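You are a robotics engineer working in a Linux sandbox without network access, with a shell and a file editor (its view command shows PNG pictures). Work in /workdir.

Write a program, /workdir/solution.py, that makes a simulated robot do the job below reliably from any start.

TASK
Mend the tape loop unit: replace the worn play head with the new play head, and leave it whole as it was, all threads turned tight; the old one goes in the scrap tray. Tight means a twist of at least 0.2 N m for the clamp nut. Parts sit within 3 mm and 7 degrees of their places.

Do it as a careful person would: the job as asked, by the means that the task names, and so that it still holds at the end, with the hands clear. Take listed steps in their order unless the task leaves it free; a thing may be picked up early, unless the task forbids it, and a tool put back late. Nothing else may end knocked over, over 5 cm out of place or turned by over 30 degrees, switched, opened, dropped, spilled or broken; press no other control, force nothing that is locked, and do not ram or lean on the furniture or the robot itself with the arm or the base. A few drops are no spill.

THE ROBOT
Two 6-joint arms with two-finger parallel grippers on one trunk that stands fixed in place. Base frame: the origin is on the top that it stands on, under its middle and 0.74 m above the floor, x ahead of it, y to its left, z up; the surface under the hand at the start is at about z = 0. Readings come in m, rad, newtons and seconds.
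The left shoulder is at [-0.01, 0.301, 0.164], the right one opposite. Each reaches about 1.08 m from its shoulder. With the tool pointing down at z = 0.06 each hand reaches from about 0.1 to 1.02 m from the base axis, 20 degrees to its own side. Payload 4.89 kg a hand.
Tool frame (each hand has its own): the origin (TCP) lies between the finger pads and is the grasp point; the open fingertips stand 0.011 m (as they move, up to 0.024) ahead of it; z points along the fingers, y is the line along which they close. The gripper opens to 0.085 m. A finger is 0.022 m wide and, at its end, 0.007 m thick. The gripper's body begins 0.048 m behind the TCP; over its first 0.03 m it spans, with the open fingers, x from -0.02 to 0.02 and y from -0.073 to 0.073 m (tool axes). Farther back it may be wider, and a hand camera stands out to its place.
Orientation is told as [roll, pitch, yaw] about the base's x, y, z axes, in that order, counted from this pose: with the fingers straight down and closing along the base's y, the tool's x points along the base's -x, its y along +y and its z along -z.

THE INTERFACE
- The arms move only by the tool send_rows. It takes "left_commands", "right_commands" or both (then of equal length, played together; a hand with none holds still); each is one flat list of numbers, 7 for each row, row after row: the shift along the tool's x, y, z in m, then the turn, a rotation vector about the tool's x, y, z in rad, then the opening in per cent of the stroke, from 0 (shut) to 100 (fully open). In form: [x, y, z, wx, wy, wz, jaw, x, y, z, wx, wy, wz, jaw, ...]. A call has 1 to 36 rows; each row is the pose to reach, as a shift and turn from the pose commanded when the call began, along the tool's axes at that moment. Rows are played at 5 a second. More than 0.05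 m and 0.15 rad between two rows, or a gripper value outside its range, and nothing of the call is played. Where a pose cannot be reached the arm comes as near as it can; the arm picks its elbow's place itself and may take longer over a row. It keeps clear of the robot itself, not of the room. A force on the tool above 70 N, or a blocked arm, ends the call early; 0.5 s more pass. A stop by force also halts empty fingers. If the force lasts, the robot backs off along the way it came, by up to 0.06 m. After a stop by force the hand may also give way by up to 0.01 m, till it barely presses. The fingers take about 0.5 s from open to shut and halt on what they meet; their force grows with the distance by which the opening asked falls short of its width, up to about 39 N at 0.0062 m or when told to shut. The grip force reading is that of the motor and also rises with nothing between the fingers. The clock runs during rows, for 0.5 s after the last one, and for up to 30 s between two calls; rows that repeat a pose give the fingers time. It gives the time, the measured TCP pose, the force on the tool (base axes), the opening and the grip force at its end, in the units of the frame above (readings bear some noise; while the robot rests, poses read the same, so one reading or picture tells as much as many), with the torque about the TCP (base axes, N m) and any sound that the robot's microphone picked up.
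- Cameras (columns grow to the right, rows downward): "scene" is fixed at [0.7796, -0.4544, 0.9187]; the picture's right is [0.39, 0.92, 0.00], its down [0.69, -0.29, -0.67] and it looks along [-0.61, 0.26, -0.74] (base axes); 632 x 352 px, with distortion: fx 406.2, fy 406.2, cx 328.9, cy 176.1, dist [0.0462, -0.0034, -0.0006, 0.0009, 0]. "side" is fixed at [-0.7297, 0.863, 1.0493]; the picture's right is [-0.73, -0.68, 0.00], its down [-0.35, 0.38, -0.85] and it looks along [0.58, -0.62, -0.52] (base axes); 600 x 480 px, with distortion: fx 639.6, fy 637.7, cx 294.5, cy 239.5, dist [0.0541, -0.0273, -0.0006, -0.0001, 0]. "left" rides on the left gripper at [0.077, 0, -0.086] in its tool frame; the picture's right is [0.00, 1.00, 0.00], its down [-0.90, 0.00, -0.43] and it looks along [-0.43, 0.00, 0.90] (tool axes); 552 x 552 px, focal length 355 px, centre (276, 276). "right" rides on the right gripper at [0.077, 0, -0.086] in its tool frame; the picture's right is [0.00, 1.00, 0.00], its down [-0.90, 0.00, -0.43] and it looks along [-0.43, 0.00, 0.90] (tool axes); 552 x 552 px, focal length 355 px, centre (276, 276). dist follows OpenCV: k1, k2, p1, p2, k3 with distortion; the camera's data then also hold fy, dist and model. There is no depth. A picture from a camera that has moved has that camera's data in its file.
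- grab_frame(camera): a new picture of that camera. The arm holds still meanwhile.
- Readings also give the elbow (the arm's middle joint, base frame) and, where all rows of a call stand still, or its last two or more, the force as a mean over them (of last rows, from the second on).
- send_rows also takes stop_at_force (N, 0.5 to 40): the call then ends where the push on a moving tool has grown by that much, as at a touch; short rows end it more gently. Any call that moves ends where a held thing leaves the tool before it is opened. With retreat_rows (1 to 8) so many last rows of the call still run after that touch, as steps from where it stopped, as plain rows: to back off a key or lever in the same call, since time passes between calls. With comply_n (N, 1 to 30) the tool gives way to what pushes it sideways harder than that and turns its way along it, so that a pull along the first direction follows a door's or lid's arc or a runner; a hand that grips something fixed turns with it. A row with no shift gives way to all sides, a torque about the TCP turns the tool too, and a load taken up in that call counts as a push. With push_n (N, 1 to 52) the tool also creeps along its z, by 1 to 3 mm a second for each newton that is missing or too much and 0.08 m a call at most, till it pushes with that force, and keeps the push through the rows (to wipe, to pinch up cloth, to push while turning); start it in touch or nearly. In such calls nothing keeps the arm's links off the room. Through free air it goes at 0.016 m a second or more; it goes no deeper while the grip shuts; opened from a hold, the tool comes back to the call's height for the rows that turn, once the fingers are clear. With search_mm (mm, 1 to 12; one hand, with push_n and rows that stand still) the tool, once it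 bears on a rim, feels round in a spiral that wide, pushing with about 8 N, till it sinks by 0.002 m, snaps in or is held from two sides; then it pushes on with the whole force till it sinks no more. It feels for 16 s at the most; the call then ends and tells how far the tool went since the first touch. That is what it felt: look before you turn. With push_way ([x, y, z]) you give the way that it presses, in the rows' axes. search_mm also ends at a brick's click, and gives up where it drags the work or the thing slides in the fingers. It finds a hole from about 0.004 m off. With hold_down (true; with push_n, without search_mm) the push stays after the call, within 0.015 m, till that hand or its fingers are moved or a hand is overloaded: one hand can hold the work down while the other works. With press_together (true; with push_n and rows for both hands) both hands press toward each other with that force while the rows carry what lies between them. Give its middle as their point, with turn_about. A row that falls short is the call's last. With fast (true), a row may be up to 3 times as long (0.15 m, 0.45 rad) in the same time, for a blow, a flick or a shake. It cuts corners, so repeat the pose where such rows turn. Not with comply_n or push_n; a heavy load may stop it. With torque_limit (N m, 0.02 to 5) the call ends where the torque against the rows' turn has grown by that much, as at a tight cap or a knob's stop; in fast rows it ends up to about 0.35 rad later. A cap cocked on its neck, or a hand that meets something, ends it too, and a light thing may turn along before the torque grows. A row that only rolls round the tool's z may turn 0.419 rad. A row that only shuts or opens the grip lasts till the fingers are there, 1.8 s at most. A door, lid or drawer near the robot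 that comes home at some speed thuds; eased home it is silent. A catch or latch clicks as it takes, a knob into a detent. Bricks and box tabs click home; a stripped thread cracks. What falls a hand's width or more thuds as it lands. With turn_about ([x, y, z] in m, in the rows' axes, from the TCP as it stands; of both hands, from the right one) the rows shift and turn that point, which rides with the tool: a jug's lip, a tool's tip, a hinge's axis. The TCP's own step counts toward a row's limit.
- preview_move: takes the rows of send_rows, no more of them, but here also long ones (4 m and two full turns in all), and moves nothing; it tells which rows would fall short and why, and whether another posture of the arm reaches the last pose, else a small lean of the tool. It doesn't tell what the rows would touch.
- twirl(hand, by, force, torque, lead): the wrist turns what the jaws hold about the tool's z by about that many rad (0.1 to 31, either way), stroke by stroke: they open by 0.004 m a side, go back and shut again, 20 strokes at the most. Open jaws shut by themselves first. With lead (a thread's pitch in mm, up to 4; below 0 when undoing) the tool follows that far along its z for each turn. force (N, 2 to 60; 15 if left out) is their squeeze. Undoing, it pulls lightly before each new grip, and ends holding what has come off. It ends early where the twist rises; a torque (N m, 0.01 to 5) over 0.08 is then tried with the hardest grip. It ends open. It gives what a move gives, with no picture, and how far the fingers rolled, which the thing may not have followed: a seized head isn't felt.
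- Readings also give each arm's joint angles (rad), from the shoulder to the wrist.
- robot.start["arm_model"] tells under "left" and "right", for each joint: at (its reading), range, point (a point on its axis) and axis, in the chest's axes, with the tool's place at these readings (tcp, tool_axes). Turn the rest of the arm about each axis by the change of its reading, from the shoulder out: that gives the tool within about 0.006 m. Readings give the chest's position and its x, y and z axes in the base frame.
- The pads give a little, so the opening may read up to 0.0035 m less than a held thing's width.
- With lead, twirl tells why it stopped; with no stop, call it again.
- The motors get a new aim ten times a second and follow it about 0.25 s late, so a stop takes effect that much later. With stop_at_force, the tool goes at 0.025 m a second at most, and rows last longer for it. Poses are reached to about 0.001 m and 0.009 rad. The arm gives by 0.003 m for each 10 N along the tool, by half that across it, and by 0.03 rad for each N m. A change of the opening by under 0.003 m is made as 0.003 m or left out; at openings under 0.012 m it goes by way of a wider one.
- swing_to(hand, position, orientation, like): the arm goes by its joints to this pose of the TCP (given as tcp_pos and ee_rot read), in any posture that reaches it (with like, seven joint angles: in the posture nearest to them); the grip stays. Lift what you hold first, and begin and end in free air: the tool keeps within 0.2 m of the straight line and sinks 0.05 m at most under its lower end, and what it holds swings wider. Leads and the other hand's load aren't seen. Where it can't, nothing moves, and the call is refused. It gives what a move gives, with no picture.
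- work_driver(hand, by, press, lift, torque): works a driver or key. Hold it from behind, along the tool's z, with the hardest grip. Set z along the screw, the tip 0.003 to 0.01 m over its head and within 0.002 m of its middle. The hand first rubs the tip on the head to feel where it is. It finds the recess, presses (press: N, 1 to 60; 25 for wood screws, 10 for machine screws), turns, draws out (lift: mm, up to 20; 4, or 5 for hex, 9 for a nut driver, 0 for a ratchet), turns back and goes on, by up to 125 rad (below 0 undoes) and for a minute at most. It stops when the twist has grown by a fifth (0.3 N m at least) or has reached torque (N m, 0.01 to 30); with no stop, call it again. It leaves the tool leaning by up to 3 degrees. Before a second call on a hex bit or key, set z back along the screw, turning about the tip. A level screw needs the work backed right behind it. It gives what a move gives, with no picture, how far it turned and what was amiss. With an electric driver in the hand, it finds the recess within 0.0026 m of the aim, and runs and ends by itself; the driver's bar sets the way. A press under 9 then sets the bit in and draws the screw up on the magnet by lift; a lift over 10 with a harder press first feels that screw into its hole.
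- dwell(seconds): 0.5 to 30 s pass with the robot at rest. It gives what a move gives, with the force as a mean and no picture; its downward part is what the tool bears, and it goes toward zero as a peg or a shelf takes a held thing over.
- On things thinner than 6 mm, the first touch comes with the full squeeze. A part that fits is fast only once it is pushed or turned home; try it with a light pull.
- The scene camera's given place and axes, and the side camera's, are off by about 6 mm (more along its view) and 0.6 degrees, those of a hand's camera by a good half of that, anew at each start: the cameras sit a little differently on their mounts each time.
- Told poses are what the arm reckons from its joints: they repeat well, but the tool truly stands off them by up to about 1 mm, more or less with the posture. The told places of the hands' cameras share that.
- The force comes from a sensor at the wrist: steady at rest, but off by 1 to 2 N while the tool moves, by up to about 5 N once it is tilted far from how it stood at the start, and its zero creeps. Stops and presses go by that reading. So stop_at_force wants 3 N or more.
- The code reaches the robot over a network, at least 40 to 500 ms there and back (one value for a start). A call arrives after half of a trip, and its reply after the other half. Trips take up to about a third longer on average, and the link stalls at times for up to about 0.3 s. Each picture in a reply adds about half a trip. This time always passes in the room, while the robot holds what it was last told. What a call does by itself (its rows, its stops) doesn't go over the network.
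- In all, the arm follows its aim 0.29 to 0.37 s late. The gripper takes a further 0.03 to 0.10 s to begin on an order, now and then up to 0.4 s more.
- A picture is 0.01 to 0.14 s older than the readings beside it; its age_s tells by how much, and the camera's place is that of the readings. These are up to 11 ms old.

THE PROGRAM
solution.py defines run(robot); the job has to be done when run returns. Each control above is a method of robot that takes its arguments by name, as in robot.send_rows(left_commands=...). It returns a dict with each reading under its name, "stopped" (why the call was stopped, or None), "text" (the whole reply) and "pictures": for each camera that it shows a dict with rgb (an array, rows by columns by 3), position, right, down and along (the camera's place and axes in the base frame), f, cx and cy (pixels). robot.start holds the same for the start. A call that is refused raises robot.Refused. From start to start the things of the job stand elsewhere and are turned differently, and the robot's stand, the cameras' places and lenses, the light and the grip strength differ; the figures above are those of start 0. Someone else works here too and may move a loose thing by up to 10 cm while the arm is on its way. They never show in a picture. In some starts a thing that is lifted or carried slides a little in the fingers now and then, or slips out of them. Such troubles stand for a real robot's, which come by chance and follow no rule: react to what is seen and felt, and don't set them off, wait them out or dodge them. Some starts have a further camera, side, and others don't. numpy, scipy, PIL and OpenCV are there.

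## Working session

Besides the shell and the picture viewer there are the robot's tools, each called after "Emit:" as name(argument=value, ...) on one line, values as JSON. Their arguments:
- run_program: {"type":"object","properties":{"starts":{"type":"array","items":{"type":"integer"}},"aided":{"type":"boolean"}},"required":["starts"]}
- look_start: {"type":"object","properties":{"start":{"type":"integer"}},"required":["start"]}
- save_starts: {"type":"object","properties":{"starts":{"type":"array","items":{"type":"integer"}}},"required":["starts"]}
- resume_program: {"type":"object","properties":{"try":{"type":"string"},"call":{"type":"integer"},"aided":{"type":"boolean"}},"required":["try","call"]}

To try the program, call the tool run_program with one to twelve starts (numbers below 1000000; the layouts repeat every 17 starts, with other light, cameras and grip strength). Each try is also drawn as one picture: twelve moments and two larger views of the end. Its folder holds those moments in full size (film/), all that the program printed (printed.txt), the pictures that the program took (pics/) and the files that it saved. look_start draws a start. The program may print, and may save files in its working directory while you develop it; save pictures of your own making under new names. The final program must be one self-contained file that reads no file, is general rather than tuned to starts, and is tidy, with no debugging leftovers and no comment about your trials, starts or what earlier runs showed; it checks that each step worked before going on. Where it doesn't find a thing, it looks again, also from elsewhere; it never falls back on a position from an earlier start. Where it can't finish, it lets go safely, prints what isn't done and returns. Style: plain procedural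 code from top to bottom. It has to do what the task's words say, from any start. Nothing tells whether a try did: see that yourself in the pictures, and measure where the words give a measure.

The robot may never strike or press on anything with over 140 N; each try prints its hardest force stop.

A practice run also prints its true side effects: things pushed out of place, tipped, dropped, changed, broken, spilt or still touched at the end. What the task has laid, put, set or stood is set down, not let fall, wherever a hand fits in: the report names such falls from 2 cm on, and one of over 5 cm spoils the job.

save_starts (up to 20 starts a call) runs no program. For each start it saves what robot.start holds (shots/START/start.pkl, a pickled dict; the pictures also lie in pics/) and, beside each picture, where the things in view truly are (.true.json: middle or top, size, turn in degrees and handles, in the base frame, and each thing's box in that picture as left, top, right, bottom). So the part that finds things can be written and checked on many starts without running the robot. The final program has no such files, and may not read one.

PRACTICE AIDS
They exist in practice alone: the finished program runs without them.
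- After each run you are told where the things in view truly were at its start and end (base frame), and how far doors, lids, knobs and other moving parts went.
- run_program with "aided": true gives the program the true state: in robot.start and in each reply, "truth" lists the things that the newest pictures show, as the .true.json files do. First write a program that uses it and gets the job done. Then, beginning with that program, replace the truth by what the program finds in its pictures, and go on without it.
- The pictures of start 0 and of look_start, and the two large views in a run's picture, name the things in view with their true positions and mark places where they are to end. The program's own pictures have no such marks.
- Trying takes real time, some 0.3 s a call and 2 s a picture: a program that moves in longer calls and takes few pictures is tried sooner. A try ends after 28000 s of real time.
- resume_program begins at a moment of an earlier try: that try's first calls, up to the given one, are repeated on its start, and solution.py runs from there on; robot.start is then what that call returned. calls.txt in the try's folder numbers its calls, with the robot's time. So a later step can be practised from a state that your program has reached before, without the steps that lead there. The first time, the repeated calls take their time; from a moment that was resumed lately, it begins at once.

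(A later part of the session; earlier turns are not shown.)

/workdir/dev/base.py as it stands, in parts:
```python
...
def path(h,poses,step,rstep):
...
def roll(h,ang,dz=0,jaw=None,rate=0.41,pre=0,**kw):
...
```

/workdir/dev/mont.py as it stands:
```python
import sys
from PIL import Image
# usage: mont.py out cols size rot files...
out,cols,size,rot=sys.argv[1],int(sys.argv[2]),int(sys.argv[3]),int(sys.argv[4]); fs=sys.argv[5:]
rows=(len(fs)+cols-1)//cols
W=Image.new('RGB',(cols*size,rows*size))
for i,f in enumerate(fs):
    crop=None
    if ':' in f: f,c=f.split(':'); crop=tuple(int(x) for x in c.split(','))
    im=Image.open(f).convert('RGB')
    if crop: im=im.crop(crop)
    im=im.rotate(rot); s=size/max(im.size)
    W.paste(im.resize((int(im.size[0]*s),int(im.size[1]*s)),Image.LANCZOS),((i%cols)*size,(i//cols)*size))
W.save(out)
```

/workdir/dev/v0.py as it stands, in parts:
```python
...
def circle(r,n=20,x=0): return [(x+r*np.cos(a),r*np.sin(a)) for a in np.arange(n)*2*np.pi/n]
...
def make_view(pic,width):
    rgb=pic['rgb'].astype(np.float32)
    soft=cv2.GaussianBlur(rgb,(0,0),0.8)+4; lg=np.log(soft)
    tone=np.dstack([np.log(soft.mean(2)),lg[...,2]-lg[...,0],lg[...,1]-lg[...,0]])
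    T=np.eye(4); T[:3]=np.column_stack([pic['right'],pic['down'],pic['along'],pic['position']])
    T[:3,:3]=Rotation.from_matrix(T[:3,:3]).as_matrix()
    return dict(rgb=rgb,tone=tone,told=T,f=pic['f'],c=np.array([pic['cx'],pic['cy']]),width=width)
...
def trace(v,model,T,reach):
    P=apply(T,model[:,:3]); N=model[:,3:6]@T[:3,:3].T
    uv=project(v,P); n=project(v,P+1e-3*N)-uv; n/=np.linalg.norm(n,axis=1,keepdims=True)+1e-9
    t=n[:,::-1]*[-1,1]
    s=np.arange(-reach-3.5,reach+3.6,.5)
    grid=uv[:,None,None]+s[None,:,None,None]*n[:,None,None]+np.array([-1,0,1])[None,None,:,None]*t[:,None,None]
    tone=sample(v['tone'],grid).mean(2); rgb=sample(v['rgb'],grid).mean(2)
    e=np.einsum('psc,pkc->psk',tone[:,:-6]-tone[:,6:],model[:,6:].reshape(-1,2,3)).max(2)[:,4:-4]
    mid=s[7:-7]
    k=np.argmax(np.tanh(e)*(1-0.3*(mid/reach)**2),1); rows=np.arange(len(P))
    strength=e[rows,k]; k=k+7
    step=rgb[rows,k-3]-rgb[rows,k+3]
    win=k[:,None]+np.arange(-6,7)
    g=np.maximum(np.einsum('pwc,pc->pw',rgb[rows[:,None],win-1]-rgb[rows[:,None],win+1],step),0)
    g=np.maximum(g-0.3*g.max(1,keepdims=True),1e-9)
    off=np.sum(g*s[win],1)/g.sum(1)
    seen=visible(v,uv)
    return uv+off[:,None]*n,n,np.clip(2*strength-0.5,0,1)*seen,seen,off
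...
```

View /workdir/tmp/m.png

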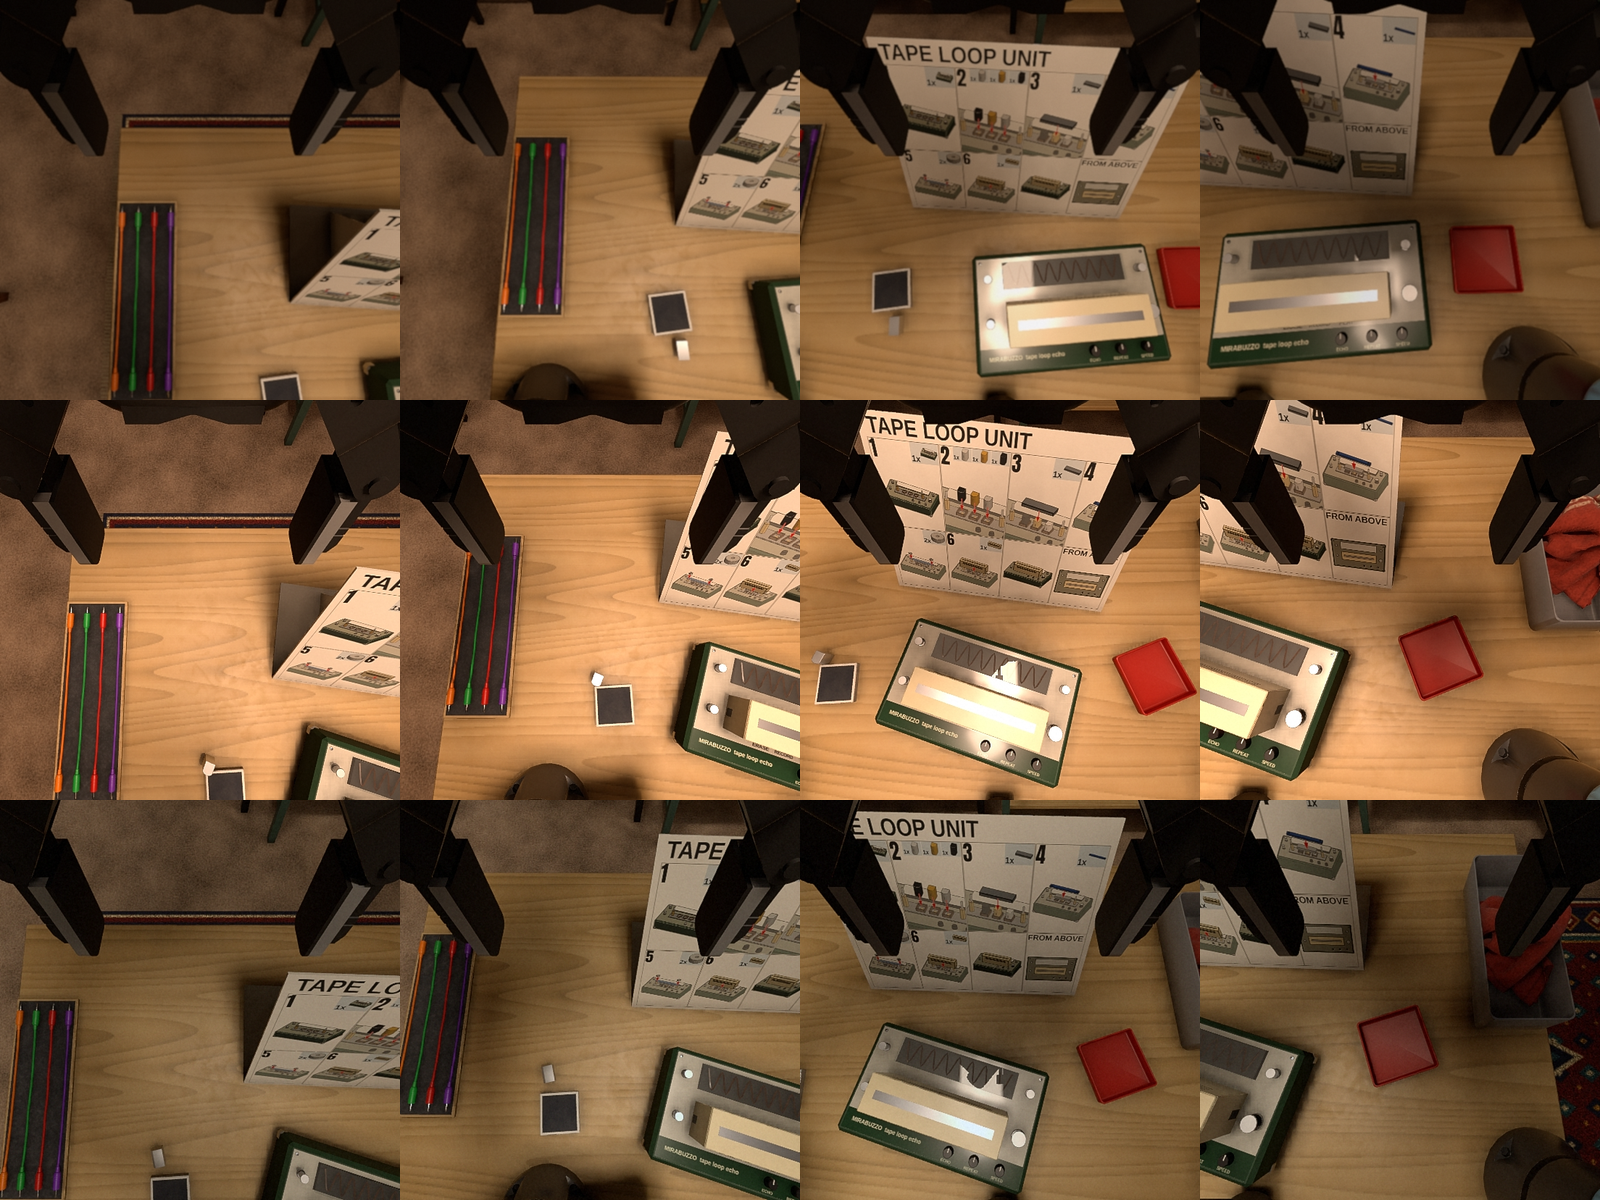

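```bash
cd /workdir; ls runs/007_start0/*.pkl runs/009_start0/*.pkl runs/01[012]_start0/*.pkl | tr '\n' ' '; python3 dev/mont.py tmp/m.png 4 400 180 runs/007_start0/{hd_a,hd_b,sh_a,bar_a,n1_left,bar_left,sh_left,cover_left}.png runs/010_start0/*.png 2>&1 | tail -1
```

```text
runs/007_start0/bar_a.pkl runs/007_start0/bar_b.pkl runs/007_start0/bar_c.pkl runs/007_start0/bar_d.pkl runs/007_start0/bar_down.pkl runs/007_start0/bar_left.pkl runs/007_start0/cover_down.pkl runs/007_start0/cover_left.pkl runs/007_start0/hd_a.pkl runs/007_start0/hd_b.pkl runs/007_start0/hd_c.pkl runs/007_start0/hd_d.pkl runs/007_start0/n0_down.pkl runs/007_start0/n0_left.pkl runs/007_start0/n1_down.pkl runs/007_start0/n1_left.pkl runs/007_start0/nut0_0.pkl runs/007_start0/nut0_1.pkl runs/007_start0/nut0_2.pkl runs/007_start0/nut0_3.pkl runs/007_start0/nut0_4.pkl runs/007_start0/nut0_5.pkl runs/007_start0/nut0_6.pkl runs/007_start0/nut0_7.pkl runs/007_start0/nut0_up.pkl runs/007_start0/nut1_0.pkl runs/007_start0/nut1_1.pkl runs/007_start0/nut1_2.pkl runs/007_start0/nut1_3.pkl runs/007_start0/nut1_4.pkl runs/007_start0/nut1_5.pkl runs/007_start0/nut1_6.pkl runs/007_start0/nut1_7.pkl runs/007_start0/nut1_up.pkl runs/007_start0/over0.pkl runs/007_start0/sh_a.pkl runs/007_start0/sh_b.pkl runs/007_start0/sh_c.pkl runs/007_start0/sh_d.pkl runs/007_start0/sh_down.pkl runs/007_start0/sh_e.pkl runs/007_start0/sh_left.pkl runs/009_start0/w_12.pkl runs/009_start0/w_30.pkl runs/009_start0/w_above.pkl runs/009_start0/w_end.pkl runs/009_start0/w_open.pkl runs/009_start0/w_shut.pkl runs/009_start0/w_sock.pkl runs/010_start0/b_above.pkl runs/010_start0/b_down.pkl runs/010_start0/b_search.pkl runs/010_start0/h_in.pkl runs/010_start0/s_above.pkl runs/010_start0/s_in.pkl runs/011_start0/n_above.pkl runs/011_start0/n_down.pkl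 runs/011_start0/n_held.pkl runs/011_start0/n_pre.pkl runs/011_start0/n_tight.pkl runs/012_start0/c_above.pkl runs/012_start0/c_held.pkl runs/012_start0/c_on.pkl runs/012_start0/c_on2.pkl runs/012_start0/s_1.pkl runs/012_start0/s_above.pkl runs/012_start0/s_in.pkl runs/012_start0/s_lift.pkl 
```

View /workdir/tmp/m.png

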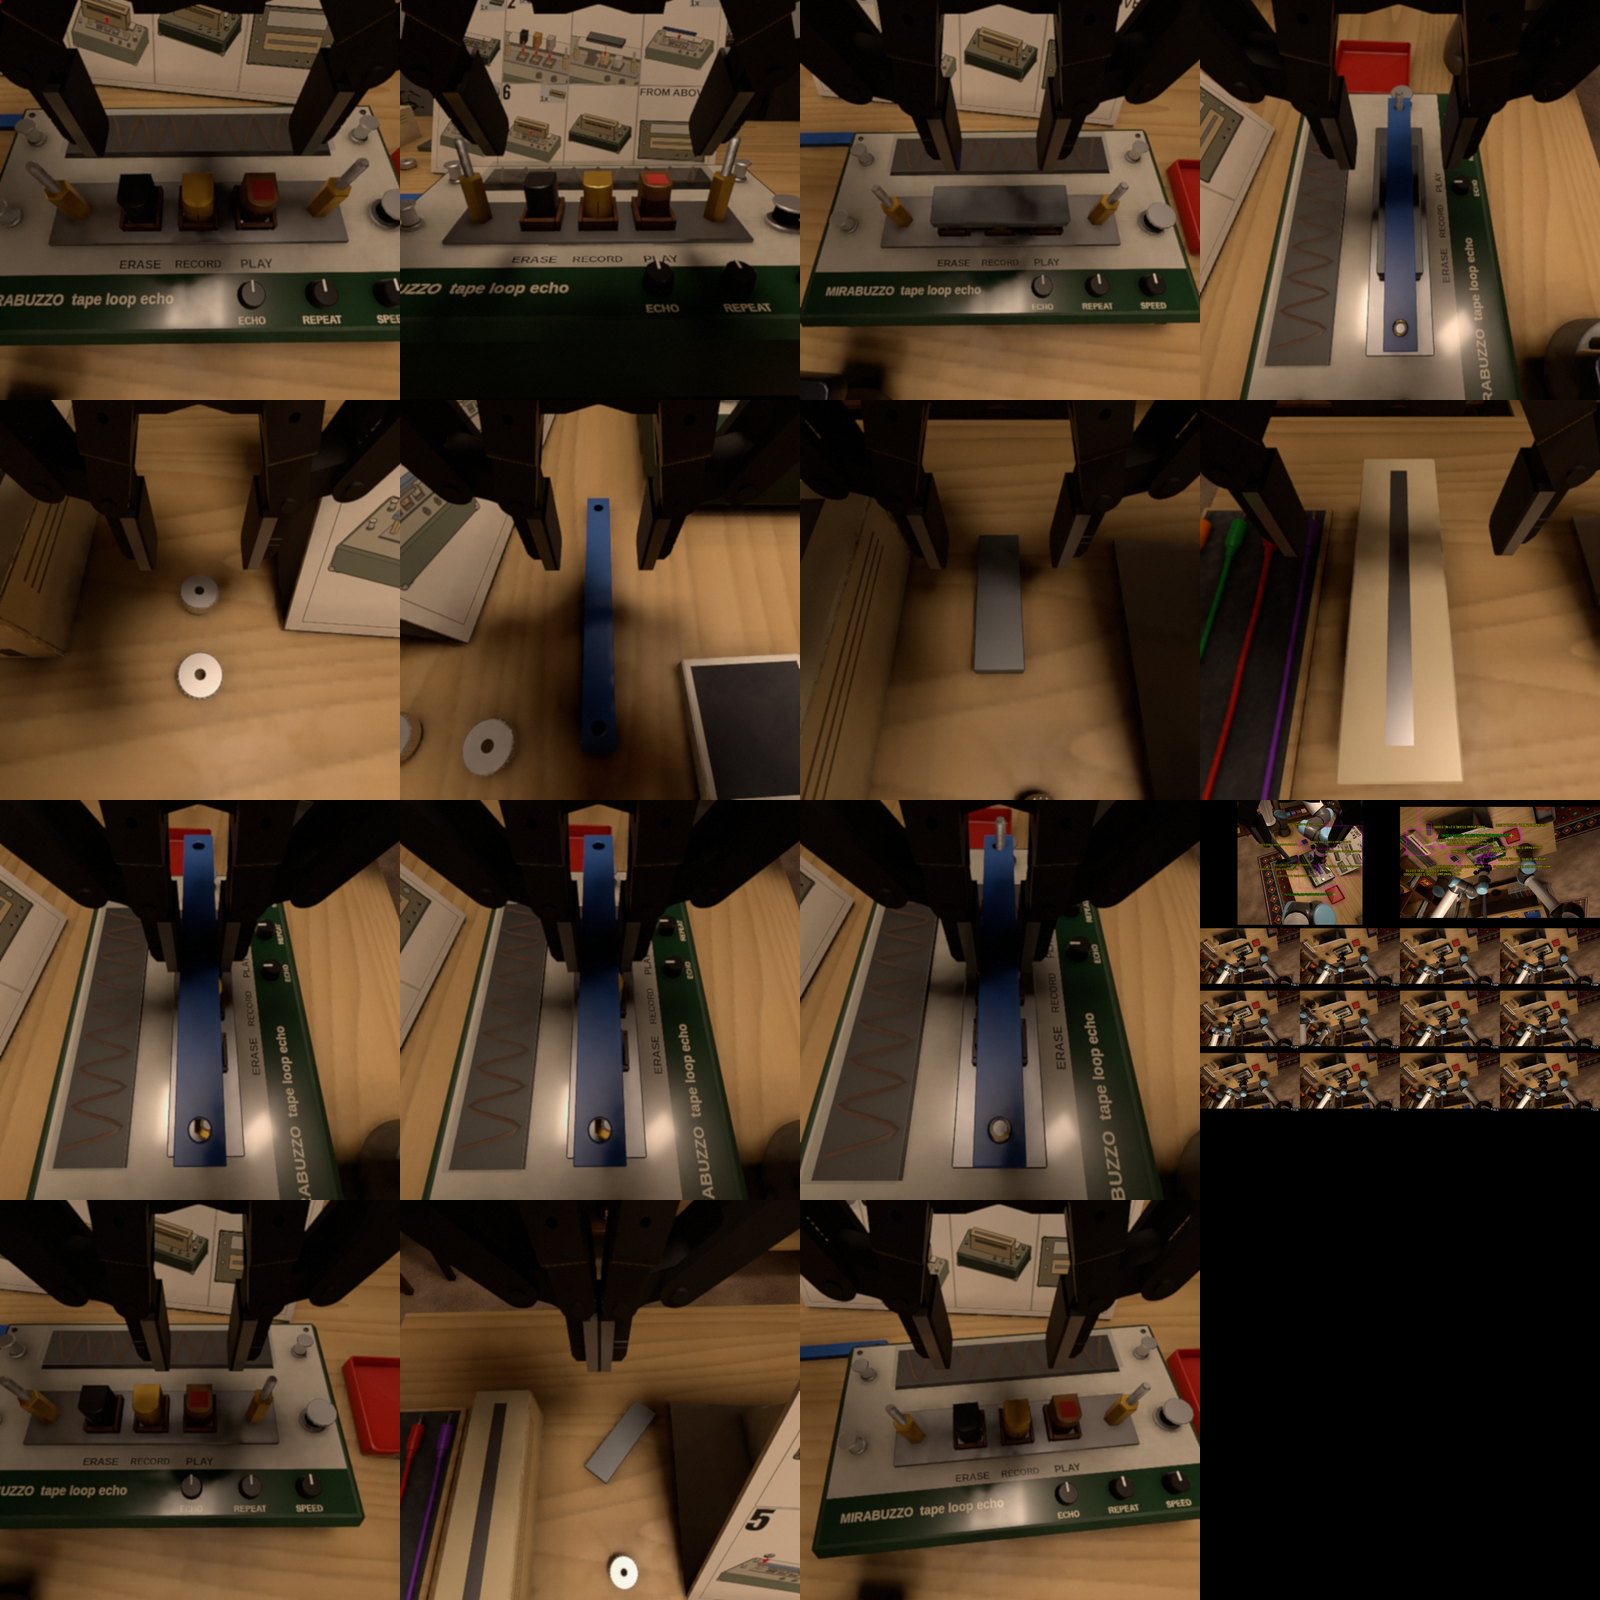

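```bash
cd /workdir; cat > dev/p1.py <<'E'
"""Replace the worn play head of the tape loop unit, with the left hand and its camera.

Poses of things are 4 x 4 matrices, with the origin in the middle of the thing's foot; the
fingers close along a part's y. The unit's origin lies on the table under its middle head,
with x along the row of heads. A pose of the hand is [x, y, z, yaw, lean].
"""
import cv2
import numpy as np
from scipy.spatial.transform import Rotation

PI = np.pi


class Trouble(Exception):
    """A step cannot be finished."""


class Mishap(Trouble):
    """A step went wrong and is worth another try."""


# ---------------------------------------------------------------- geometry

def frame(place=(0, 0, 0), yaw=0.0, pitch=0.0, roll=0.0):
    pose = np.eye(4)
    pose[:3, :3] = Rotation.from_euler('xyz', [roll, pitch, yaw]).as_matrix()
    pose[:3, 3] = place
    return pose


def to_pose(twist):
    pose = np.eye(4)
    pose[:3, :3] = Rotation.from_rotvec(twist[3:]).as_matrix()
    pose[:3, 3] = twist[:3]
    return pose


def to_twist(pose):
    return np.r_[pose[:3, 3], Rotation.from_matrix(pose[:3, :3]).as_rotvec()]


def between(a, b):
    return np.linalg.solve(a, b)


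def apply(pose, points):
    return points @ pose[:3, :3].T + pose[:3, 3]


def yaw_of(pose):
    return np.arctan2(-pose[0, 1], pose[1, 1])


def wrap(angle, period=2 * PI):
    return (angle + period / 2) % period - period / 2


def gap(a, b):
    return np.hypot(*(a[:2, 3] - b[:2, 3]))


def lattice(xs, ys, zs):
    return np.stack(np.meshgrid(xs, ys, zs, indexing='ij'), -1).reshape(-1, 3).astype(float)


# ---------------------------------------------------------------- what the things look like

# A picture is read as tones: log brightness, log blue/red, log green/red. A kind of edge
# is two weightings of the step in tone from outside to inside; the better one counts.
BRIGHT = [0, 3.3, 0, 2.0, 0, 0]
DULL = [0, 3.3, 0, -2.5, 0, 0]
LIGHTER = [2.0, 0, 0] * 2
DARKER = [-2.5, 0, 0] * 2
GREYER = [0, 5.0, 0] * 2
BLUE = [0, 1.7, 0] * 2
RED = [0, 0, -2.0] * 2


def outline(corners, z, kind, spacing):
    """Rows of point, outward normal and kind of edge along a level polygon."""
    corners = np.array(corners, float)
    rows = []
    for a, b in zip(corners, np.roll(corners, -1, 0)):
        length = np.linalg.norm(b - a)
        count = max(1, round(length / spacing))
        dx, dy = (b - a) / length
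        rows += [[*(a + (i + 0.5) / count * (b - a)), z, dy, -dx, 0, *kind] for i in range(count)]
    return np.array(rows)


def oblong(half_x, half_y, y=0.0):
    return [(-half_x, y - half_y), (half_x, y - half_y), (half_x, y + half_y), (-half_x, y + half_y)]


def disc(radius, count):
    return [(radius * np.cos(a), radius * np.sin(a)) for a in np.arange(count) * 2 * PI / count]


def placed(edges, pose):
    return np.column_stack([apply(pose, edges[:, :3]), edges[:, 3:6] @ pose[:3, :3].T, edges[:, 6:]])


LEAFLET_SLOPE = np.radians(62)
HEAD_TOP = [(0.0108, -0.0088), (0.0108, 0.0088)] + [
    (-0.004 - 0.0068 * np.sin(a), 0.0088 * np.cos(a)) for a in np.linspace(0, PI, 10)]
EDGES = {
    'unit': np.vstack([outline(oblong(0.1423, 0.0672, 0.0272), 0.072, LIGHTER, 0.008),
                       outline(oblong(0.1, 0.021, 0.066), 0.072, DARKER, 0.008)]),
    'leaflet': placed(outline(oblong(0.21, 0.15, 0.15), 0, BRIGHT, 0.03),
                      frame([0, -0.0965, 0], roll=LEAFLET_SLOPE)),
    'tray': outline(oblong(0.0535, 0.0535), 0.022, RED, 0.008),
    'pad': np.vstack([outline(oblong(0.035, 0.035), 0.012, GREYER, 0.006),
                      outline(oblong(0.031, 0.031), 0.012, DARKER, 0.006)]),
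    'cover': outline(oblong(0.085, 0.006), 0.0654, DULL, 0.005),
    'nut': np.vstack([outline(disc(0.0123, 20), 0.013, BRIGHT, 1),
                      outline(disc(0.0032, 10), 0.013, DARKER, 1)]),
    'bar': outline(oblong(0.089, 0.009), 0.009, BLUE, 0.005),
    'shield': outline(oblong(0.0479, 0.0142), 0.011, DULL, 0.004),
    'head': outline(HEAD_TOP, 0.03, BRIGHT, 0.0022),
    'lying head': outline(oblong(0.015, 0.009), 0.02, BRIGHT, 0.003),
}

state = {'mount': np.eye(4)}


# ---------------------------------------------------------------- seeing

def make_view(picture, opening):
    rgb = picture['rgb'].astype(np.float32)
    soft = cv2.GaussianBlur(rgb, (0, 0), 0.8) + 4
    log = np.log(soft)
    tone = np.dstack([np.log(soft.mean(2)), log[..., 2] - log[..., 0], log[..., 1] - log[..., 0]])
    axes = np.column_stack([picture['right'], picture['down'], picture['along']])
    told = frame(picture['position'])
    told[:3, :3] = Rotation.from_matrix(axes).as_matrix()
    centre = np.array([picture['cx'], picture['cy']]) - 0.5
    return dict(rgb=rgb, tone=tone, told=told, f=picture['f'], centre=centre, opening=opening)


def project(view, points, mount=None):
    camera = view['told'] @ (state['mount'] if mount is None else mount)
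    local = (points - camera[:3, 3]) @ camera[:3, :3]
    return view['centre'] + view['f'] * local[..., :2] / np.maximum(local[..., 2:], 1e-3)


def visible(view, pixels):
    """Which pixels lie in the picture and are not hidden by the fingers."""
    across, down = np.moveaxis((pixels - view['centre']) / view['f'], -1, 0)
    inside = (pixels > 4).all(-1) & (pixels[..., 0] < view['rgb'].shape[1] - 5)
    between_fingers = (np.abs(across) < view['opening'] / 0.28 - 0.03) & (down < 0.55)
    return inside & ((down < 0.06) | between_fingers)


def sample(image, pixels):
    flat = pixels.reshape(-1, 2).astype(np.float32)
    padded = np.vstack([flat, np.zeros((-len(flat) % 1024, 2), np.float32)]).reshape(-1, 1024, 2)
    values = cv2.remap(image, padded, None, cv2.INTER_LINEAR, borderMode=cv2.BORDER_REPLICATE)
    return values.reshape(-1, 3)[:len(flat)].reshape(*pixels.shape[:-1], 3)


def trace(view, edges, pose, reach):
    """Look for each edge point along its normal, up to `reach` pixels either way."""
    edges = placed(edges, pose)
    pixels = project(view, edges[:, :3])
    normals = project(view, edges[:, :3] + 1e-3 * edges[:, 3:6]) - pixels
    normals /= np.linalg.norm(normals, axis=1, keepdims=True) + 1e-9
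    steps = np.arange(-reach - 3.5, reach + 3.6, 0.5)
    line = pixels[:, None] + steps[:, None] * normals[:, None]
    band = line + np.array([-1, 0, 1])[:, None, None, None] * (normals[:, ::-1] * [-1, 1])[:, None]
    tone, rgb = sample(view['tone'], band).mean(0), sample(view['rgb'], band).mean(0)
    kinds = edges[:, 6:].reshape(-1, 2, 3)
    contrast = np.einsum('psc,pkc->psk', tone[:, 4:-10] - tone[:, 10:-4], kinds).max(2)
    best = np.argmax(np.tanh(contrast) * (1 - 0.3 * (steps[7:-7] / reach) ** 2), 1)
    rows = np.arange(len(edges))
    window = best[:, None] + np.arange(1, 14)
    slope = np.einsum('pwc,pc->pw', rgb[rows[:, None], window - 1] - rgb[rows[:, None], window + 1],
                      rgb[rows, best + 4] - rgb[rows, best + 10]).clip(0)
    slope = np.maximum(slope - 0.3 * slope.max(1, keepdims=True), 1e-9)
    offsets = np.sum(slope * steps[window], 1) / slope.sum(1)
    seen = visible(view, pixels)
    return dict(pixels=pixels + offsets[:, None] * normals, normals=normals, offsets=offsets,
                seen=seen, weights=np.clip(2 * contrast[rows, best] - 0.5, 0, 1) * seen)


def fit(views, edges, start, slack, reaches=(5, 3, 2, 2), mount_slack=0.0):
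    """Fit a pose (and with mount_slack the camera's mount); give it with the share of edges met."""
    mount = state['mount']

    def poses(x):
        return start @ to_pose(x[:6] * slack), mount @ to_pose(x[6:] * mount_slack)

    def misses(x, traces):
        moved, tried = poses(x)
        points = apply(moved, edges[:, :3])
        return np.concatenate([np.sum((project(view, points, tried) - t['pixels']) * t['normals'], 1)
                               for view, t in zip(views, traces)])

    x, pose = np.zeros(12), start
    for reach in reaches:
        traces = [trace(view, edges, pose, reach) for view in views]
        miss = misses(x, traces)
        slopes = np.column_stack([(misses(x + 0.01 * e, traces) - miss) / 0.01 for e in np.eye(12)])
        miss -= slopes @ x
        strength = np.concatenate([t['weights'] for t in traces])
        for _ in range(8):
            weights = strength / (1 + ((miss + slopes @ x) / (reach / 2)) ** 2) ** 2
            x = -np.linalg.solve(slopes.T @ (slopes * weights[:, None]) + np.eye(12),
                                 slopes.T @ (weights * miss))
        pose, state['mount'] = poses(x)
    traces = [trace(view, edges, pose, 2) for view in views]
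    met = sum(np.sum(t['weights'] * (np.abs(t['offsets']) < 1.2)) for t in traces)
    return pose, met / max(sum(t['seen'].sum() for t in traces), 0.6 * len(edges))


def search(views, edges, centre, radius, cell, yaws, count=4):
    """The level poses round `centre`, at its height, whose edges show best."""
    near = int(radius / cell)
    rim = int(np.hypot(edges[:, 0], edges[:, 1]).max() / cell) + 2
    axis = np.arange(-near - rim, near + rim + 1) * cell
    slopes, maps = {}, {}

    def edge_map(z, sector, kind):
        if z not in slopes:
            points = centre + lattice(axis, axis, [z]).reshape(len(axis), len(axis), 3)
            slopes[z] = []
            for view in views:
                pixels = project(view, points)
                tone = sample(view['tone'], pixels)
                slopes[z].append((cv2.Sobel(tone, -1, 0, 1) / 4, cv2.Sobel(tone, -1, 1, 0) / 4,
                                  visible(view, pixels).astype(np.float32)))
        if (z, sector, kind) not in maps:
            cos, sin = float(np.cos(sector * PI / 8)), float(np.sin(sector * PI / 8))
            total, shown = 0.03, 0.1
            for dx, dy, seen in slopes[z]:
                a, b = cv2.split(cv2.transform(-cos * dx - sin * dy, np.reshape(kind, (2, 3))))
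                total = total + seen * cv2.dilate(np.clip(np.maximum(a, b), 0, 1), np.ones((2, 2)))
                shown = shown + seen
            maps[z, sector, kind] = total / shown
        return maps[z, sector, kind]

    size = 2 * near + 1
    best, best_yaw = np.zeros((size, size), np.float32), np.zeros((size, size))
    for yaw in yaws:
        score = np.zeros_like(best)
        for x, y, z, nx, ny, _, *kind in placed(edges, frame(yaw=yaw)):
            i, j = rim + round(x / cell + 0.5), rim + round(y / cell + 0.5)
            sector = round(np.arctan2(ny, nx) * 8 / PI) % 16
            score += edge_map(round(z, 3), sector, tuple(kind))[i:i + size, j:j + size]
        best_yaw[score > best] = yaw
        best = np.maximum(best, score)
    peaks = np.argwhere(best == cv2.dilate(best, np.ones((9, 9))))
    peaks = peaks[np.argsort(-best[tuple(peaks.T)])[:count]]
    return [frame(centre + [(i - near) * cell, (j - near) * cell, 0], best_yaw[i, j]) for i, j in peaks]
E
cat > dev/tu.py <<'E'
import sys,pickle,time,glob,os; sys.path.insert(0,'/workdir/dev')
import numpy as np, cv2
np.set_printoptions(precision=2,suppress=True,linewidth=200)
def load(M,f):
    d=pickle.load(open(f,'rb')); v=M.make_view(d['pictures']['left'],d['last']['left_grip_width'] if 'last' in d else 0.085); v['truth']={t['name']:t for t in d.get('truth',[])}; v['last']=d.get('last'); v['name']=f
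    return v
def crop(M,v,edges,T,half,size=300,text=''):
    c=M.apply(T,edges[:,:3].mean(0)); uv=M.project(v,c); d=np.linalg.norm(c-v['told'][:3,3]); s=size/(2*half*v['f']/d)
    A=np.array([[-s,0,size/2+s*uv[0]],[0,-s,size/2+s*uv[1]]])
    im=cv2.warpAffine(v['rgb'][:,:,::-1],A,(size,size),flags=cv2.INTER_CUBIC); im=np.ascontiguousarray((255*np.clip(im/max(np.percentile(im,99.5),1),0,1)**.7).astype(np.uint8))
    t=M.trace(v,edges,T,2)
    for i,p in enumerate(M.project(v,M.apply(T,edges[:,:3]))@A[:,:2].T+A[:,2]):
        if np.abs(p).max()<1e4: cv2.circle(im,(int(p[0]),int(p[1])),1,(0,255,0) if t['weights'][i]>.3 and abs(t['offsets'][i])<1.2 else (0,0,255) if t['seen'][i] else (255,0,0),-1)
    cv2.putText(im,text,(3,14),0,.45,(255,255,0),1)
    return im
def sheet(ims,cols,out='/workdir/tmp/m.png'):
    ims=list(ims)
    while len(ims)%cols: ims.append(ims[0]*0)
    cv2.imwrite(out,np.vstack([np.hstack(ims[i:i+cols]) for i in range(0,len(ims),cols)]))
def rundir(s): return f'/workdir/runs/{"008" if s in (2,3,8,11) else "013"}_start{s}'
E
cat > dev/t4.py <<'E'
from tu import *
import p1 as M
from p1 import *
ims=[];mounts={}
for s in range(16):
    state['mount']=np.eye(4)
    vs=[load(M,f'{rundir(s)}/{n}.pkl') for n in ('oc','ob','oa','od')]
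    tru={k:t for v in vs for k,t in v['truth'].items()}
    out=f'{s:2d}'
    for name,tn,cell,yaws,c,r in (('unit','tape loop unit',.003,np.arange(-2.3,-.85,.03),(.25,.05,0),.35),('leaflet','echo leaflet',.006,np.arange(-2.3,-.85,.04),(.45,.05,0),.35),('tray','scrap tray',.003,np.arange(0,PI/2,.08),(.3,0,0),.5),('pad','spare head pad',.002,np.arange(0,PI/2,.08),(.3,.2,0),.35)):
        t0=time.time()
        cs=search(vs,EDGES[name],np.array(c),r,cell,yaws)
        fs=sorted([fit(vs,EDGES[name],c,np.array([.005,.005,.0005,.001,.001,.05]),(8,5,3,2)) for c in cs],key=lambda f:-f[1])
        T,q=fs[0]; t=tru[tn]; Tt=frame([*t['centre'][:2],0],np.radians(t['yaw']))
        if name=='unit':
            Tt=Tt@frame([0,-.012,0])
            cal=vs+[load(M,f) for f in sorted(glob.glob(f'{rundir(s)}/cal?.pkl'))]
            T,q2=fit(cal,np.vstack([EDGES['unit'],placed(EDGES['cover'],frame([0,0,.072]))]),T,np.array([.01,.01,.0005,.001,.001,.05]),(10,8,5,3,2,2),np.array([.003,.003,.005]+[.006]*3))
            mounts[s]=state['mount']; out+=' cal %.2f'%q2
        oth=max([f[1] for f in fs if gap(f[0],T)>.03]+[0])
        out+=f' | {name} q {q:.2f}/{oth:.2f} {(T[:2,3]-Tt[:2,3])*1000} {np.degrees(wrap(yaw_of(T)-yaw_of(Tt),PI/2)):.1f} {time.time()-t0:.0f}s'
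    print(out,flush=True)
pickle.dump(mounts,open('/workdir/tmp/mounts.pkl','wb'))
E
cd dev; python3 t4.py
```

```text
Traceback (most recent call last):
  File "/workdir/dev/t4.py", line 14, in <module>
    T,q=fs[0]; t=tru[tn]; Tt=frame([*t['centre'][:2],0],np.radians(t['yaw']))
                 ~~~^^^^
KeyError: 'spare head pad'
```

```bash
cd /workdir/dev; python3 - <<'E'
from tu import *
import p1 as M
for s in (0,2,4):
    vs=[load(M,f'{rundir(s)}/{n}.pkl') for n in ('oc','ob','oa','od')]
    print({k for v in vs for k in v['truth']})
E
sed -i "s/T,q=fs\[0\]; t=tru\[tn\]/T,q=fs[0]; t=tru.get(tn) or dict(centre=T[:3,3],yaw=0)/" t4.py; python3 t4.py
```

```text
{'green mini lead', 'new play head', 'scrap tray', 'echo leaflet', 'tape loop unit', 'red mini plug', 'green mini plug', 'red mini lead', 'head cover', 'left lead board', 'orange mini lead', 'purple mini plug', 'echo scrap', 'purple mini lead', 'orange mini plug'}
{'new play head', 'spare head pad', 'scrap tray', 'echo leaflet', 'tape loop unit', 'head cover', 'purple mini plug', 'merch bin', 'echo scrap', 'purple mini lead', 'red kids t-shirt'}
{'new play head', 'spare head pad', 'scrap tray', 'echo leaflet', 'tape loop unit', 'head cover', 'merch bin', 'echo scrap', 'red kids t-shirt'}
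 0 cal 0.86 | unit q 0.92/0.59 [ 0.65 -0.08] 0.1 1s | leaflet q 0.65/0.36 [ 2.36 -0.07] 0.5 0s | tray q 0.77/0.46 [0.92 5.07] 0.1 0s | pad q 1.00/0.48 [0. 0.] 7.1 0s
 1 cal 0.90 | unit q 0.71/0.47 [-0.71 -0.9 ] 0.5 1s | leaflet q 0.73/0.19 [0.32 0.51] 0.6 0s | tray q 0.78/0.27 [ 0.31 -1.2 ] -0.5 0s | pad q 0.95/0.26 [ 0.2  -0.46] -0.2 0s
 2 cal 0.88 | unit q 0.52/0.25 [-0.39  0.17] 0.1 1s | leaflet q 0.66/0.19 [1.33 0.28] -0.4 0s | tray q 0.91/0.41 [-0.76 -0.18] 0.5 0s | pad q 0.97/0.33 [-0.75 -0.16] -0.1 0s
 3 cal 0.91 | unit q 0.79/0.49 [-0.06  0.47] 0.2 1s | leaflet q 0.72/0.23 [2.87 0.19] 0.1 0s | tray q 0.93/0.45 [-0.84 -0.11] -0.2 0s | pad q 1.00/0.55 [0.25 0.53] -0.4 0s
 4 cal 0.92 | unit q 0.59/0.43 [ 0.11 -0.61] 0.2 1s | leaflet q 0.78/0.29 [ 1.78 -0.27] 0.2 0s | tray q 0.82/0.32 [-0.17 -0.76] 0.3 0s | pad q 0.96/0.30 [-0.12 -0.39] -0.5 0s
 5 cal 0.89 | unit q 0.94/0.52 [-0.22  0.75] 0.0 1s | leaflet q 0.71/0.21 [1.99 0.56] 0.0 0s | tray q 0.80/0.29 [-0.2  -0.23] -0.1 0s | pad q 0.97/0.66 [0.2  0.73] 0.1 0s
 6 cal 0.93 | unit q 0.42/0.21 [-0.16 -2.45] -0.3 1s | leaflet q 0.75/0.30 [ 0.46 -1.72] -0.0 0s | tray q 0.92/0.29 [-1.81 -3.  ] -0.3 0s | pad q 0.94/0.36 [ 1.8  -3.44] -0.4 0s
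 7 cal 0.87 | unit q 0.87/0.53 [-0.55  1.36] 0.0 1s | leaflet q 0.62/0.18 [-0.05  2.57] -0.1 0s | tray q 0.77/0.38 [-0.74  2.18] 0.2 0s | pad q 1.00/0.25 [-0.57  0.62] 0.1 0s
 8 cal 0.87 | unit q 0.80/0.44 [-1.01 -0.15] -0.0 1s | leaflet q 0.62/0.16 [1.84 0.54] -0.1 0s | tray q 0.79/0.45 [-0.6  -0.99] 0.6 0s | pad q 1.00/0.15 [-0.85 -0.56] -0.2 0s
 9 cal 0.92 | unit q 0.85/0.48 [-0.17 -0.06] 0.2 1s | leaflet q 0.78/0.20 [1.1  1.05] 0.3 0s | tray q 0.77/0.35 [0.06 1.94] -0.0 0s | pad q 0.86/0.53 [ 0.35 -0.05] 0.3 0s
10 cal 0.89 | unit q 0.77/0.51 [-1.16 -0.4 ] -0.4 1s | leaflet q 0.74/0.30 [ 1.34 -0.33] 0.1 0s | tray q 0.96/0.32 [-0.3 -1.7] -0.1 0s | pad q 1.00/0.22 [-1.49 -0.13] -0.5 0s
11 cal 0.91 | unit q 0.85/0.45 [-0.02 -0.77] 0.2 0s | leaflet q 0.94/0.24 [ 1.86 -1.12] -0.4 0s | tray q 0.73/0.39 [ 0.25 -0.84] -0.2 0s | pad q 1.00/0.50 [ 0.07 -0.58] 0.2 0s
12 cal 0.91 | unit q 0.86/0.49 [-0.08  1.27] 0.2 1s | leaflet q 0.80/0.29 [3.51 1.13] 0.2 0s | tray q 0.93/0.27 [0.13 1.97] 0.0 0s | pad q 0.95/0.25 [-0.48  1.71] -0.6 0s
13 cal 0.89 | unit q 0.80/0.50 [-0.06 -0.04] -0.5 1s | leaflet q 0.75/0.19 [ 1.38 -0.01] -0.4 0s | tray q 0.81/0.38 [-0.91  0.06] -0.7 0s | pad q 0.90/0.34 [-0.14 -0.17] -0.2 0s
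14 cal 0.87 | unit q 0.86/0.48 [-0.55 -0.13] -0.0 0s | leaflet q 0.80/0.19 [-0.02 -0.05] -0.2 0s | tray q 0.66/0.35 [-0.91  1.82] 0.9 0s | pad q 0.95/0.24 [-0.74 -0.88] 0.4 0s
15 cal 0.90 | unit q 0.82/0.47 [-1.06 -0.01] 0.1 1s | leaflet q 0.79/0.22 [0.67 1.25] 0.4 0s | tray q 0.81/0.29 [-0.37  0.09] 0.4 0s | pad q 0.97/0.29 [-0.95 -0.27] -0.2 0s
```

```bash
cd /workdir/dev; cat > t5.py <<'E'
from tu import *
import p1 as M
from p1 import *
mounts=pickle.load(open('/workdir/tmp/mounts.pkl','rb'))
ims=[]
def fill(vs,T,z,hx,hy):
    P=apply(T,lattice(np.linspace(-hx,hx,5),np.linspace(-hy,hy,4),[z])); out=[]
    for v in vs:
        uv=project(v,P); m=visible(v,uv)
        if m.all(): t=sample(v['tone'],uv)-wood; out.append(np.r_[np.median(t,0),t.std(0)[:2]])
    return np.mean(out,0) if out else np.zeros(5)
for s in range(16):
    state['mount']=mounts[s]
    sv=[load(M,f'{rundir(s)}/{n}.pkl') for n in ('oc','ob','oa','od')]
    cl=[load(M,f) for f in sorted(glob.glob(f'{rundir(s)}/hd?.pkl'))]
    t=sv[1]['truth']['new play head']
    P=lattice(np.arange(.15,.55,.01),np.arange(-.3,.5,.01),[0]); uv=project(sv[1],P); wood=np.median(sample(sv[1]['tone'],uv)[visible(sv[1],uv)],0)
    pad=fit(sv,EDGES['pad'],search(sv,EDGES['pad'],np.array([.3,.2,0]),.35,.002,np.arange(0,PI/2,.08))[0],np.array([.005,.005,.0005,.001,.001,.05]))[0]
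    print(s,t['centre'][2],t['tilt'],t['yaw'],len(cl))
    for tag,vs in (('far',sv),('near',cl),('one',cl[:1])):
        res=[]
        for name,z,per in (('head',0,2*PI),('head',.012,2*PI),('lying head',0,PI)):
            for c in search(vs,EDGES[name],np.r_[pad[:2,3],z],.13,.001,np.arange(0,per,.13)):
                on=(np.abs(between(pad,c)[:2,3])<.035).all()
                T,q=fit(vs,EDGES[name],c,np.array([.003,.003,.0005,.001,.001,.1]),(3,2,2))
                res.append((q,name,z,T,on==(z>0)))
        res.sort(key=lambda r:-r[0]); res=[r for r in res if r[4]]
        q,name,z,T,_=res[0]
        f=lambda r:'%.2f %s %.0f d=%.1f'%(r[0],r[1][:2],r[2]*1000,np.hypot(*(r[3][:2,3]-t['centre'][:2]))*1000)
        print('   ',tag,f(res[0]),'yaw %.0f'%np.degrees(wrap(yaw_of(T)-np.radians(t['yaw']+90))),fill(vs,T,EDGES[name][0,2],.006,.005),'|',' | '.join(f(r) for r in res[1:4]))
        if tag=='near': ims+=[crop(M,v,EDGES[name],T,.03,200,f'{s}') for v in (vs+vs)[:2]]
sheet(ims,8)
E
python3 t5.py
```

```text
0 0.011 90 -86.0 2
    far 0.81 ly 0 d=2.2 yaw -1 [0.3  0.47 0.17 0.02 0.02] | 0.55 he 0 d=6.2 | 0.52 he 0 d=2.0 | 0.44 ly 0 d=17.4
    near 0.89 ly 0 d=2.3 yaw -0 [0.35 0.46 0.16 0.04 0.  ] | 0.46 he 0 d=103.2 | 0.41 he 0 d=9.1 | 0.40 he 0 d=1.2
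    one 1.00 ly 0 d=2.4 yaw -0 [0.33 0.46 0.16 0.03 0.  ] | 0.77 he 0 d=1.2 | 0.77 he 0 d=6.2 | 0.52 he 12 d=76.8
1 0.009 90 7.0 2
    far 0.77 he 0 d=111.4 yaw 102 [-1.46  0.01 -0.06  0.59  0.25] | 0.71 ly 0 d=2.3 | 0.62 ly 0 d=118.2 | 0.55 he 0 d=3.5
    near 0.64 ly 0 d=3.6 yaw -7 [0.53 0.38 0.14 0.07 0.  ] | 0.52 he 12 d=75.3 | 0.47 he 0 d=120.2 | 0.42 ly 0 d=87.9
    one 0.55 he 0 d=3.7 yaw 174 [0.57 0.38 0.14 0.06 0.  ] | 0.55 he 0 d=4.2 | 0.50 ly 0 d=3.6 | 0.40 he 0 d=119.7
2 0.027 0 -113.0 3
    far 0.77 he 12 d=0.2 yaw -175 [0.2  0.54 0.2  0.01 0.  ] | 0.54 ly 0 d=106.9 | 0.54 he 0 d=104.5 | 0.49 he 0 d=88.2
    near 1.00 he 12 d=0.1 yaw 1 [0.3  0.49 0.2  0.02 0.01] | 0.47 he 0 d=107.5 | 0.46 ly 0 d=109.2 | 0.44 he 0 d=100.8
    one 1.00 he 12 d=0.2 yaw 0 [0.21 0.44 0.16 0.03 0.  ] | 0.61 ly 0 d=153.4 | 0.60 he 0 d=103.7 | 0.55 ly 0 d=107.3
3 0.009 90 158.0 4
    far 0.99 ly 0 d=2.2 yaw -178 [0.01 0.41 0.14 0.06 0.03] | 0.73 he 0 d=5.0 | 0.67 he 0 d=5.6 | 0.67 he 0 d=133.5
    near 0.77 ly 0 d=2.0 yaw -179 [0.26 0.46 0.16 0.08 0.02] | 0.38 ly 0 d=131.3 | 0.37 ly 0 d=146.2 | 0.37 he 0 d=3.4
    one 0.98 ly 0 d=2.3 yaw -179 [0.21 0.46 0.16 0.11 0.01] | 0.60 he 0 d=131.9 | 0.59 ly 0 d=10.3 | 0.58 he 0 d=3.7
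4 0.015 0 -28.0 2
    far 0.94 he 0 d=0.3 yaw -1 [0.53 0.42 0.15 0.01 0.  ] | 0.56 ly 0 d=166.2 | 0.54 he 0 d=165.8 | 0.48 he 0 d=160.0
    near 0.96 he 0 d=0.5 yaw 0 [0.57 0.42 0.15 0.03 0.  ] | 0.66 he 0 d=190.7 | 0.54 ly 0 d=202.5 | 0.52 he 0 d=164.2
    one 1.00 he 0 d=0.7 yaw 0 [0.65 0.43 0.15 0.04 0.  ] | 1.00 he 0 d=0.7 | 0.56 ly 0 d=3.5 | 0.56 he 0 d=167.7
5 0.015 0 -112.0 2
    far 0.97 he 0 d=1.3 yaw 0 [0.21 0.55 0.22 0.01 0.01] | 0.64 he 0 d=168.5 | 0.56 he 0 d=173.9 | 0.51 ly 0 d=174.8
    near 0.97 he 0 d=0.9 yaw 0 [0.38 0.61 0.3  0.01 0.02] | 0.68 he 0 d=176.2 | 0.50 ly 0 d=161.7 | 0.45 he 0 d=169.1
    one 0.99 he 0 d=0.7 yaw 1 [0.38 0.61 0.29 0.01 0.02] | 0.56 ly 0 d=4.1 | 0.53 ly 0 d=4.5 | 0.38 ly 0 d=155.5
6 0.015 0 -122.0 2
    far 0.84 he 0 d=3.5 yaw -1 [0.32 0.45 0.17 0.03 0.01] | 0.64 he 0 d=141.3 | 0.54 ly 0 d=141.5 | 0.53 he 0 d=132.9
    near 1.00 he 0 d=2.5 yaw 0 [0.54 0.45 0.16 0.02 0.  ] | 0.50 he 0 d=187.2 | 0.46 he 0 d=141.9 | 0.39 ly 0 d=143.3
    one 1.00 he 0 d=2.5 yaw -1 [0.49 0.45 0.16 0.03 0.  ] | 1.00 he 0 d=2.5 | 0.59 ly 0 d=3.3 | 0.53 ly 0 d=6.4
7 0.009 90 65.0 2
    far 1.00 ly 0 d=2.6 yaw 10 [0.33 0.46 0.18 0.07 0.02] | 0.66 he 0 d=3.1 | 0.64 he 0 d=169.0 | 0.61 he 0 d=159.3
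    near 0.70 ly 0 d=2.8 yaw 9 [0.31 0.45 0.17 0.04 0.02] | 0.56 he 0 d=169.8 | 0.49 ly 0 d=185.7 | 0.48 ly 0 d=188.6
    one 0.64 ly 0 d=2.7 yaw 9 [0.6  0.48 0.19 0.03 0.03] | 0.57 he 0 d=4.0 | 0.55 he 0 d=4.7 | 0.52 he 12 d=32.5
8 0.015 0 -89.0 3
    far 1.00 he 0 d=0.6 yaw -1 [0.32 0.45 0.16 0.02 0.  ] | 0.60 ly 0 d=5.3 | 0.59 he 0 d=125.5 | 0.56 ly 0 d=6.4
    near 1.00 he 0 d=0.3 yaw -0 [0.36 0.45 0.16 0.05 0.01] | 0.65 he 0 d=210.4 | 0.55 he 0 d=112.4 | 0.41 ly 0 d=116.9
    one 1.00 he 0 d=0.3 yaw -1 [0.26 0.44 0.15 0.04 0.  ] | 1.00 he 0 d=0.3 | 0.60 he 0 d=119.0 | 0.56 ly 0 d=2.6
9 0.027 0 -38.0 2
    far 0.87 he 12 d=0.7 yaw 0 [0.41 0.52 0.21 0.01 0.01] | 0.68 ly 0 d=158.1 | 0.65 ly 0 d=168.4 | 0.58 he 0 d=162.1
    near 1.00 he 12 d=1.7 yaw 0 [0.51 0.49 0.17 0.02 0.01] | 1.00 he 12 d=1.6 | 1.00 he 12 d=1.6 | 0.61 he 0 d=157.0
    one 1.00 he 12 d=1.7 yaw -0 [0.59 0.49 0.17 0.02 0.01] | 1.00 he 12 d=1.6 | 1.00 he 12 d=1.6 | 1.00 he 12 d=1.7
10 0.009 90 105.0 2
    far 1.00 ly 0 d=2.6 yaw 178 [0.2  0.44 0.15 0.08 0.01] | 0.69 he 0 d=5.8 | 0.64 he 0 d=201.7 | 0.59 ly 0 d=202.9
    near 0.67 ly 0 d=2.5 yaw 178 [0.42 0.45 0.15 0.08 0.01] | 0.63 ly 0 d=201.9 | 0.58 ly 0 d=203.6 | 0.50 he 0 d=185.7
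    one 0.69 ly 0 d=2.5 yaw 178 [0.54 0.46 0.16 0.07 0.02] | 0.52 he 0 d=3.9 | 0.52 he 12 d=76.4 | 0.52 he 12 d=86.6
11 0.011 90 82.0 5
    far 1.00 ly 0 d=1.7 yaw -0 [0.37 0.61 0.26 0.01 0.01] | 0.89 he 0 d=188.5 | 0.60 he 0 d=182.2 | 0.47 ly 0 d=13.9
    near 0.88 ly 0 d=1.7 yaw -0 [0.32 0.47 0.16 0.05 0.01] | 0.44 ly 0 d=12.8 | 0.35 he 0 d=182.7 | 0.30 ly 0 d=192.0
    one 1.00 ly 0 d=1.7 yaw -1 [0.46 0.48 0.17 0.08 0.04] | 0.77 he 0 d=4.2 | 0.77 he 0 d=3.1 | 0.52 he 12 d=41.3
12 0.027 0 150.0 2
    far 0.97 he 12 d=1.5 yaw -1 [0.36 0.46 0.16 0.01 0.  ] | 0.55 ly 0 d=124.6 | 0.52 he 0 d=126.1 | 0.48 he 0 d=117.6
    near 0.99 he 12 d=1.8 yaw -1 [0.36 0.48 0.18 0.02 0.01] | 0.58 he 0 d=116.1 | 0.40 he 0 d=130.3 | 0.37 he 0 d=118.1
    one 1.00 he 12 d=1.6 yaw -1 [0.48 0.51 0.21 0.02 0.03] | 1.00 he 12 d=1.6 | 1.00 he 12 d=1.6 | 0.65 he 12 d=1.2
13 0.027 0 -49.0 2
    far 0.94 he 12 d=0.3 yaw 1 [0.35 0.48 0.21 0.01 0.01] | 0.50 ly 0 d=109.5 | 0.49 he 0 d=110.7 | 0.45 ly 0 d=179.4
    near 1.00 he 12 d=0.6 yaw -0 [0.52 0.45 0.17 0.02 0.02] | 1.00 he 12 d=0.7 | 0.55 he 0 d=76.8 | 0.55 ly 0 d=81.9
    one 1.00 he 12 d=0.5 yaw -0 [0.49 0.42 0.15 0.03 0.02] | 1.00 he 12 d=0.6 | 0.58 ly 0 d=111.4 | 0.54 ly 0 d=114.5
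14 0.015 0 -164.0 2
    far 0.87 he 0 d=1.1 yaw -0 [0.16 0.5  0.19 0.02 0.01] | 0.47 ly 0 d=137.2 | 0.46 he 0 d=135.5 | 0.40 he 0 d=32.2
    near 0.94 he 0 d=1.1 yaw -0 [0.41 0.5  0.21 0.01 0.01] | 0.92 he 0 d=1.1 | 0.57 he 0 d=140.4 | 0.39 he 12 d=61.5
    one 1.00 he 0 d=1.2 yaw 0 [0.48 0.56 0.27 0.01 0.02] | 1.00 he 0 d=1.1 | 1.00 he 0 d=1.2 | 0.60 ly 0 d=4.7
15 0.009 90 97.0 2
    far 1.00 ly 0 d=2.7 yaw -163 [0.31 0.4  0.14 0.08 0.01] | 0.69 he 0 d=159.6 | 0.64 he 0 d=168.3 | 0.64 ly 0 d=176.1
    near 0.62 he 0 d=161.9 yaw 18 [-3.03  0.49  0.15  0.18  0.1 ] | 0.61 ly 0 d=1.2 | 0.60 ly 0 d=172.5 | 0.42 he 0 d=163.8
    one 0.65 ly 0 d=163.7 yaw -173 [-3.06  0.51  0.19  0.15  0.17] | 0.54 he 0 d=3.3 | 0.53 ly 0 d=1.2 | 0.52 he 0 d=4.0
```

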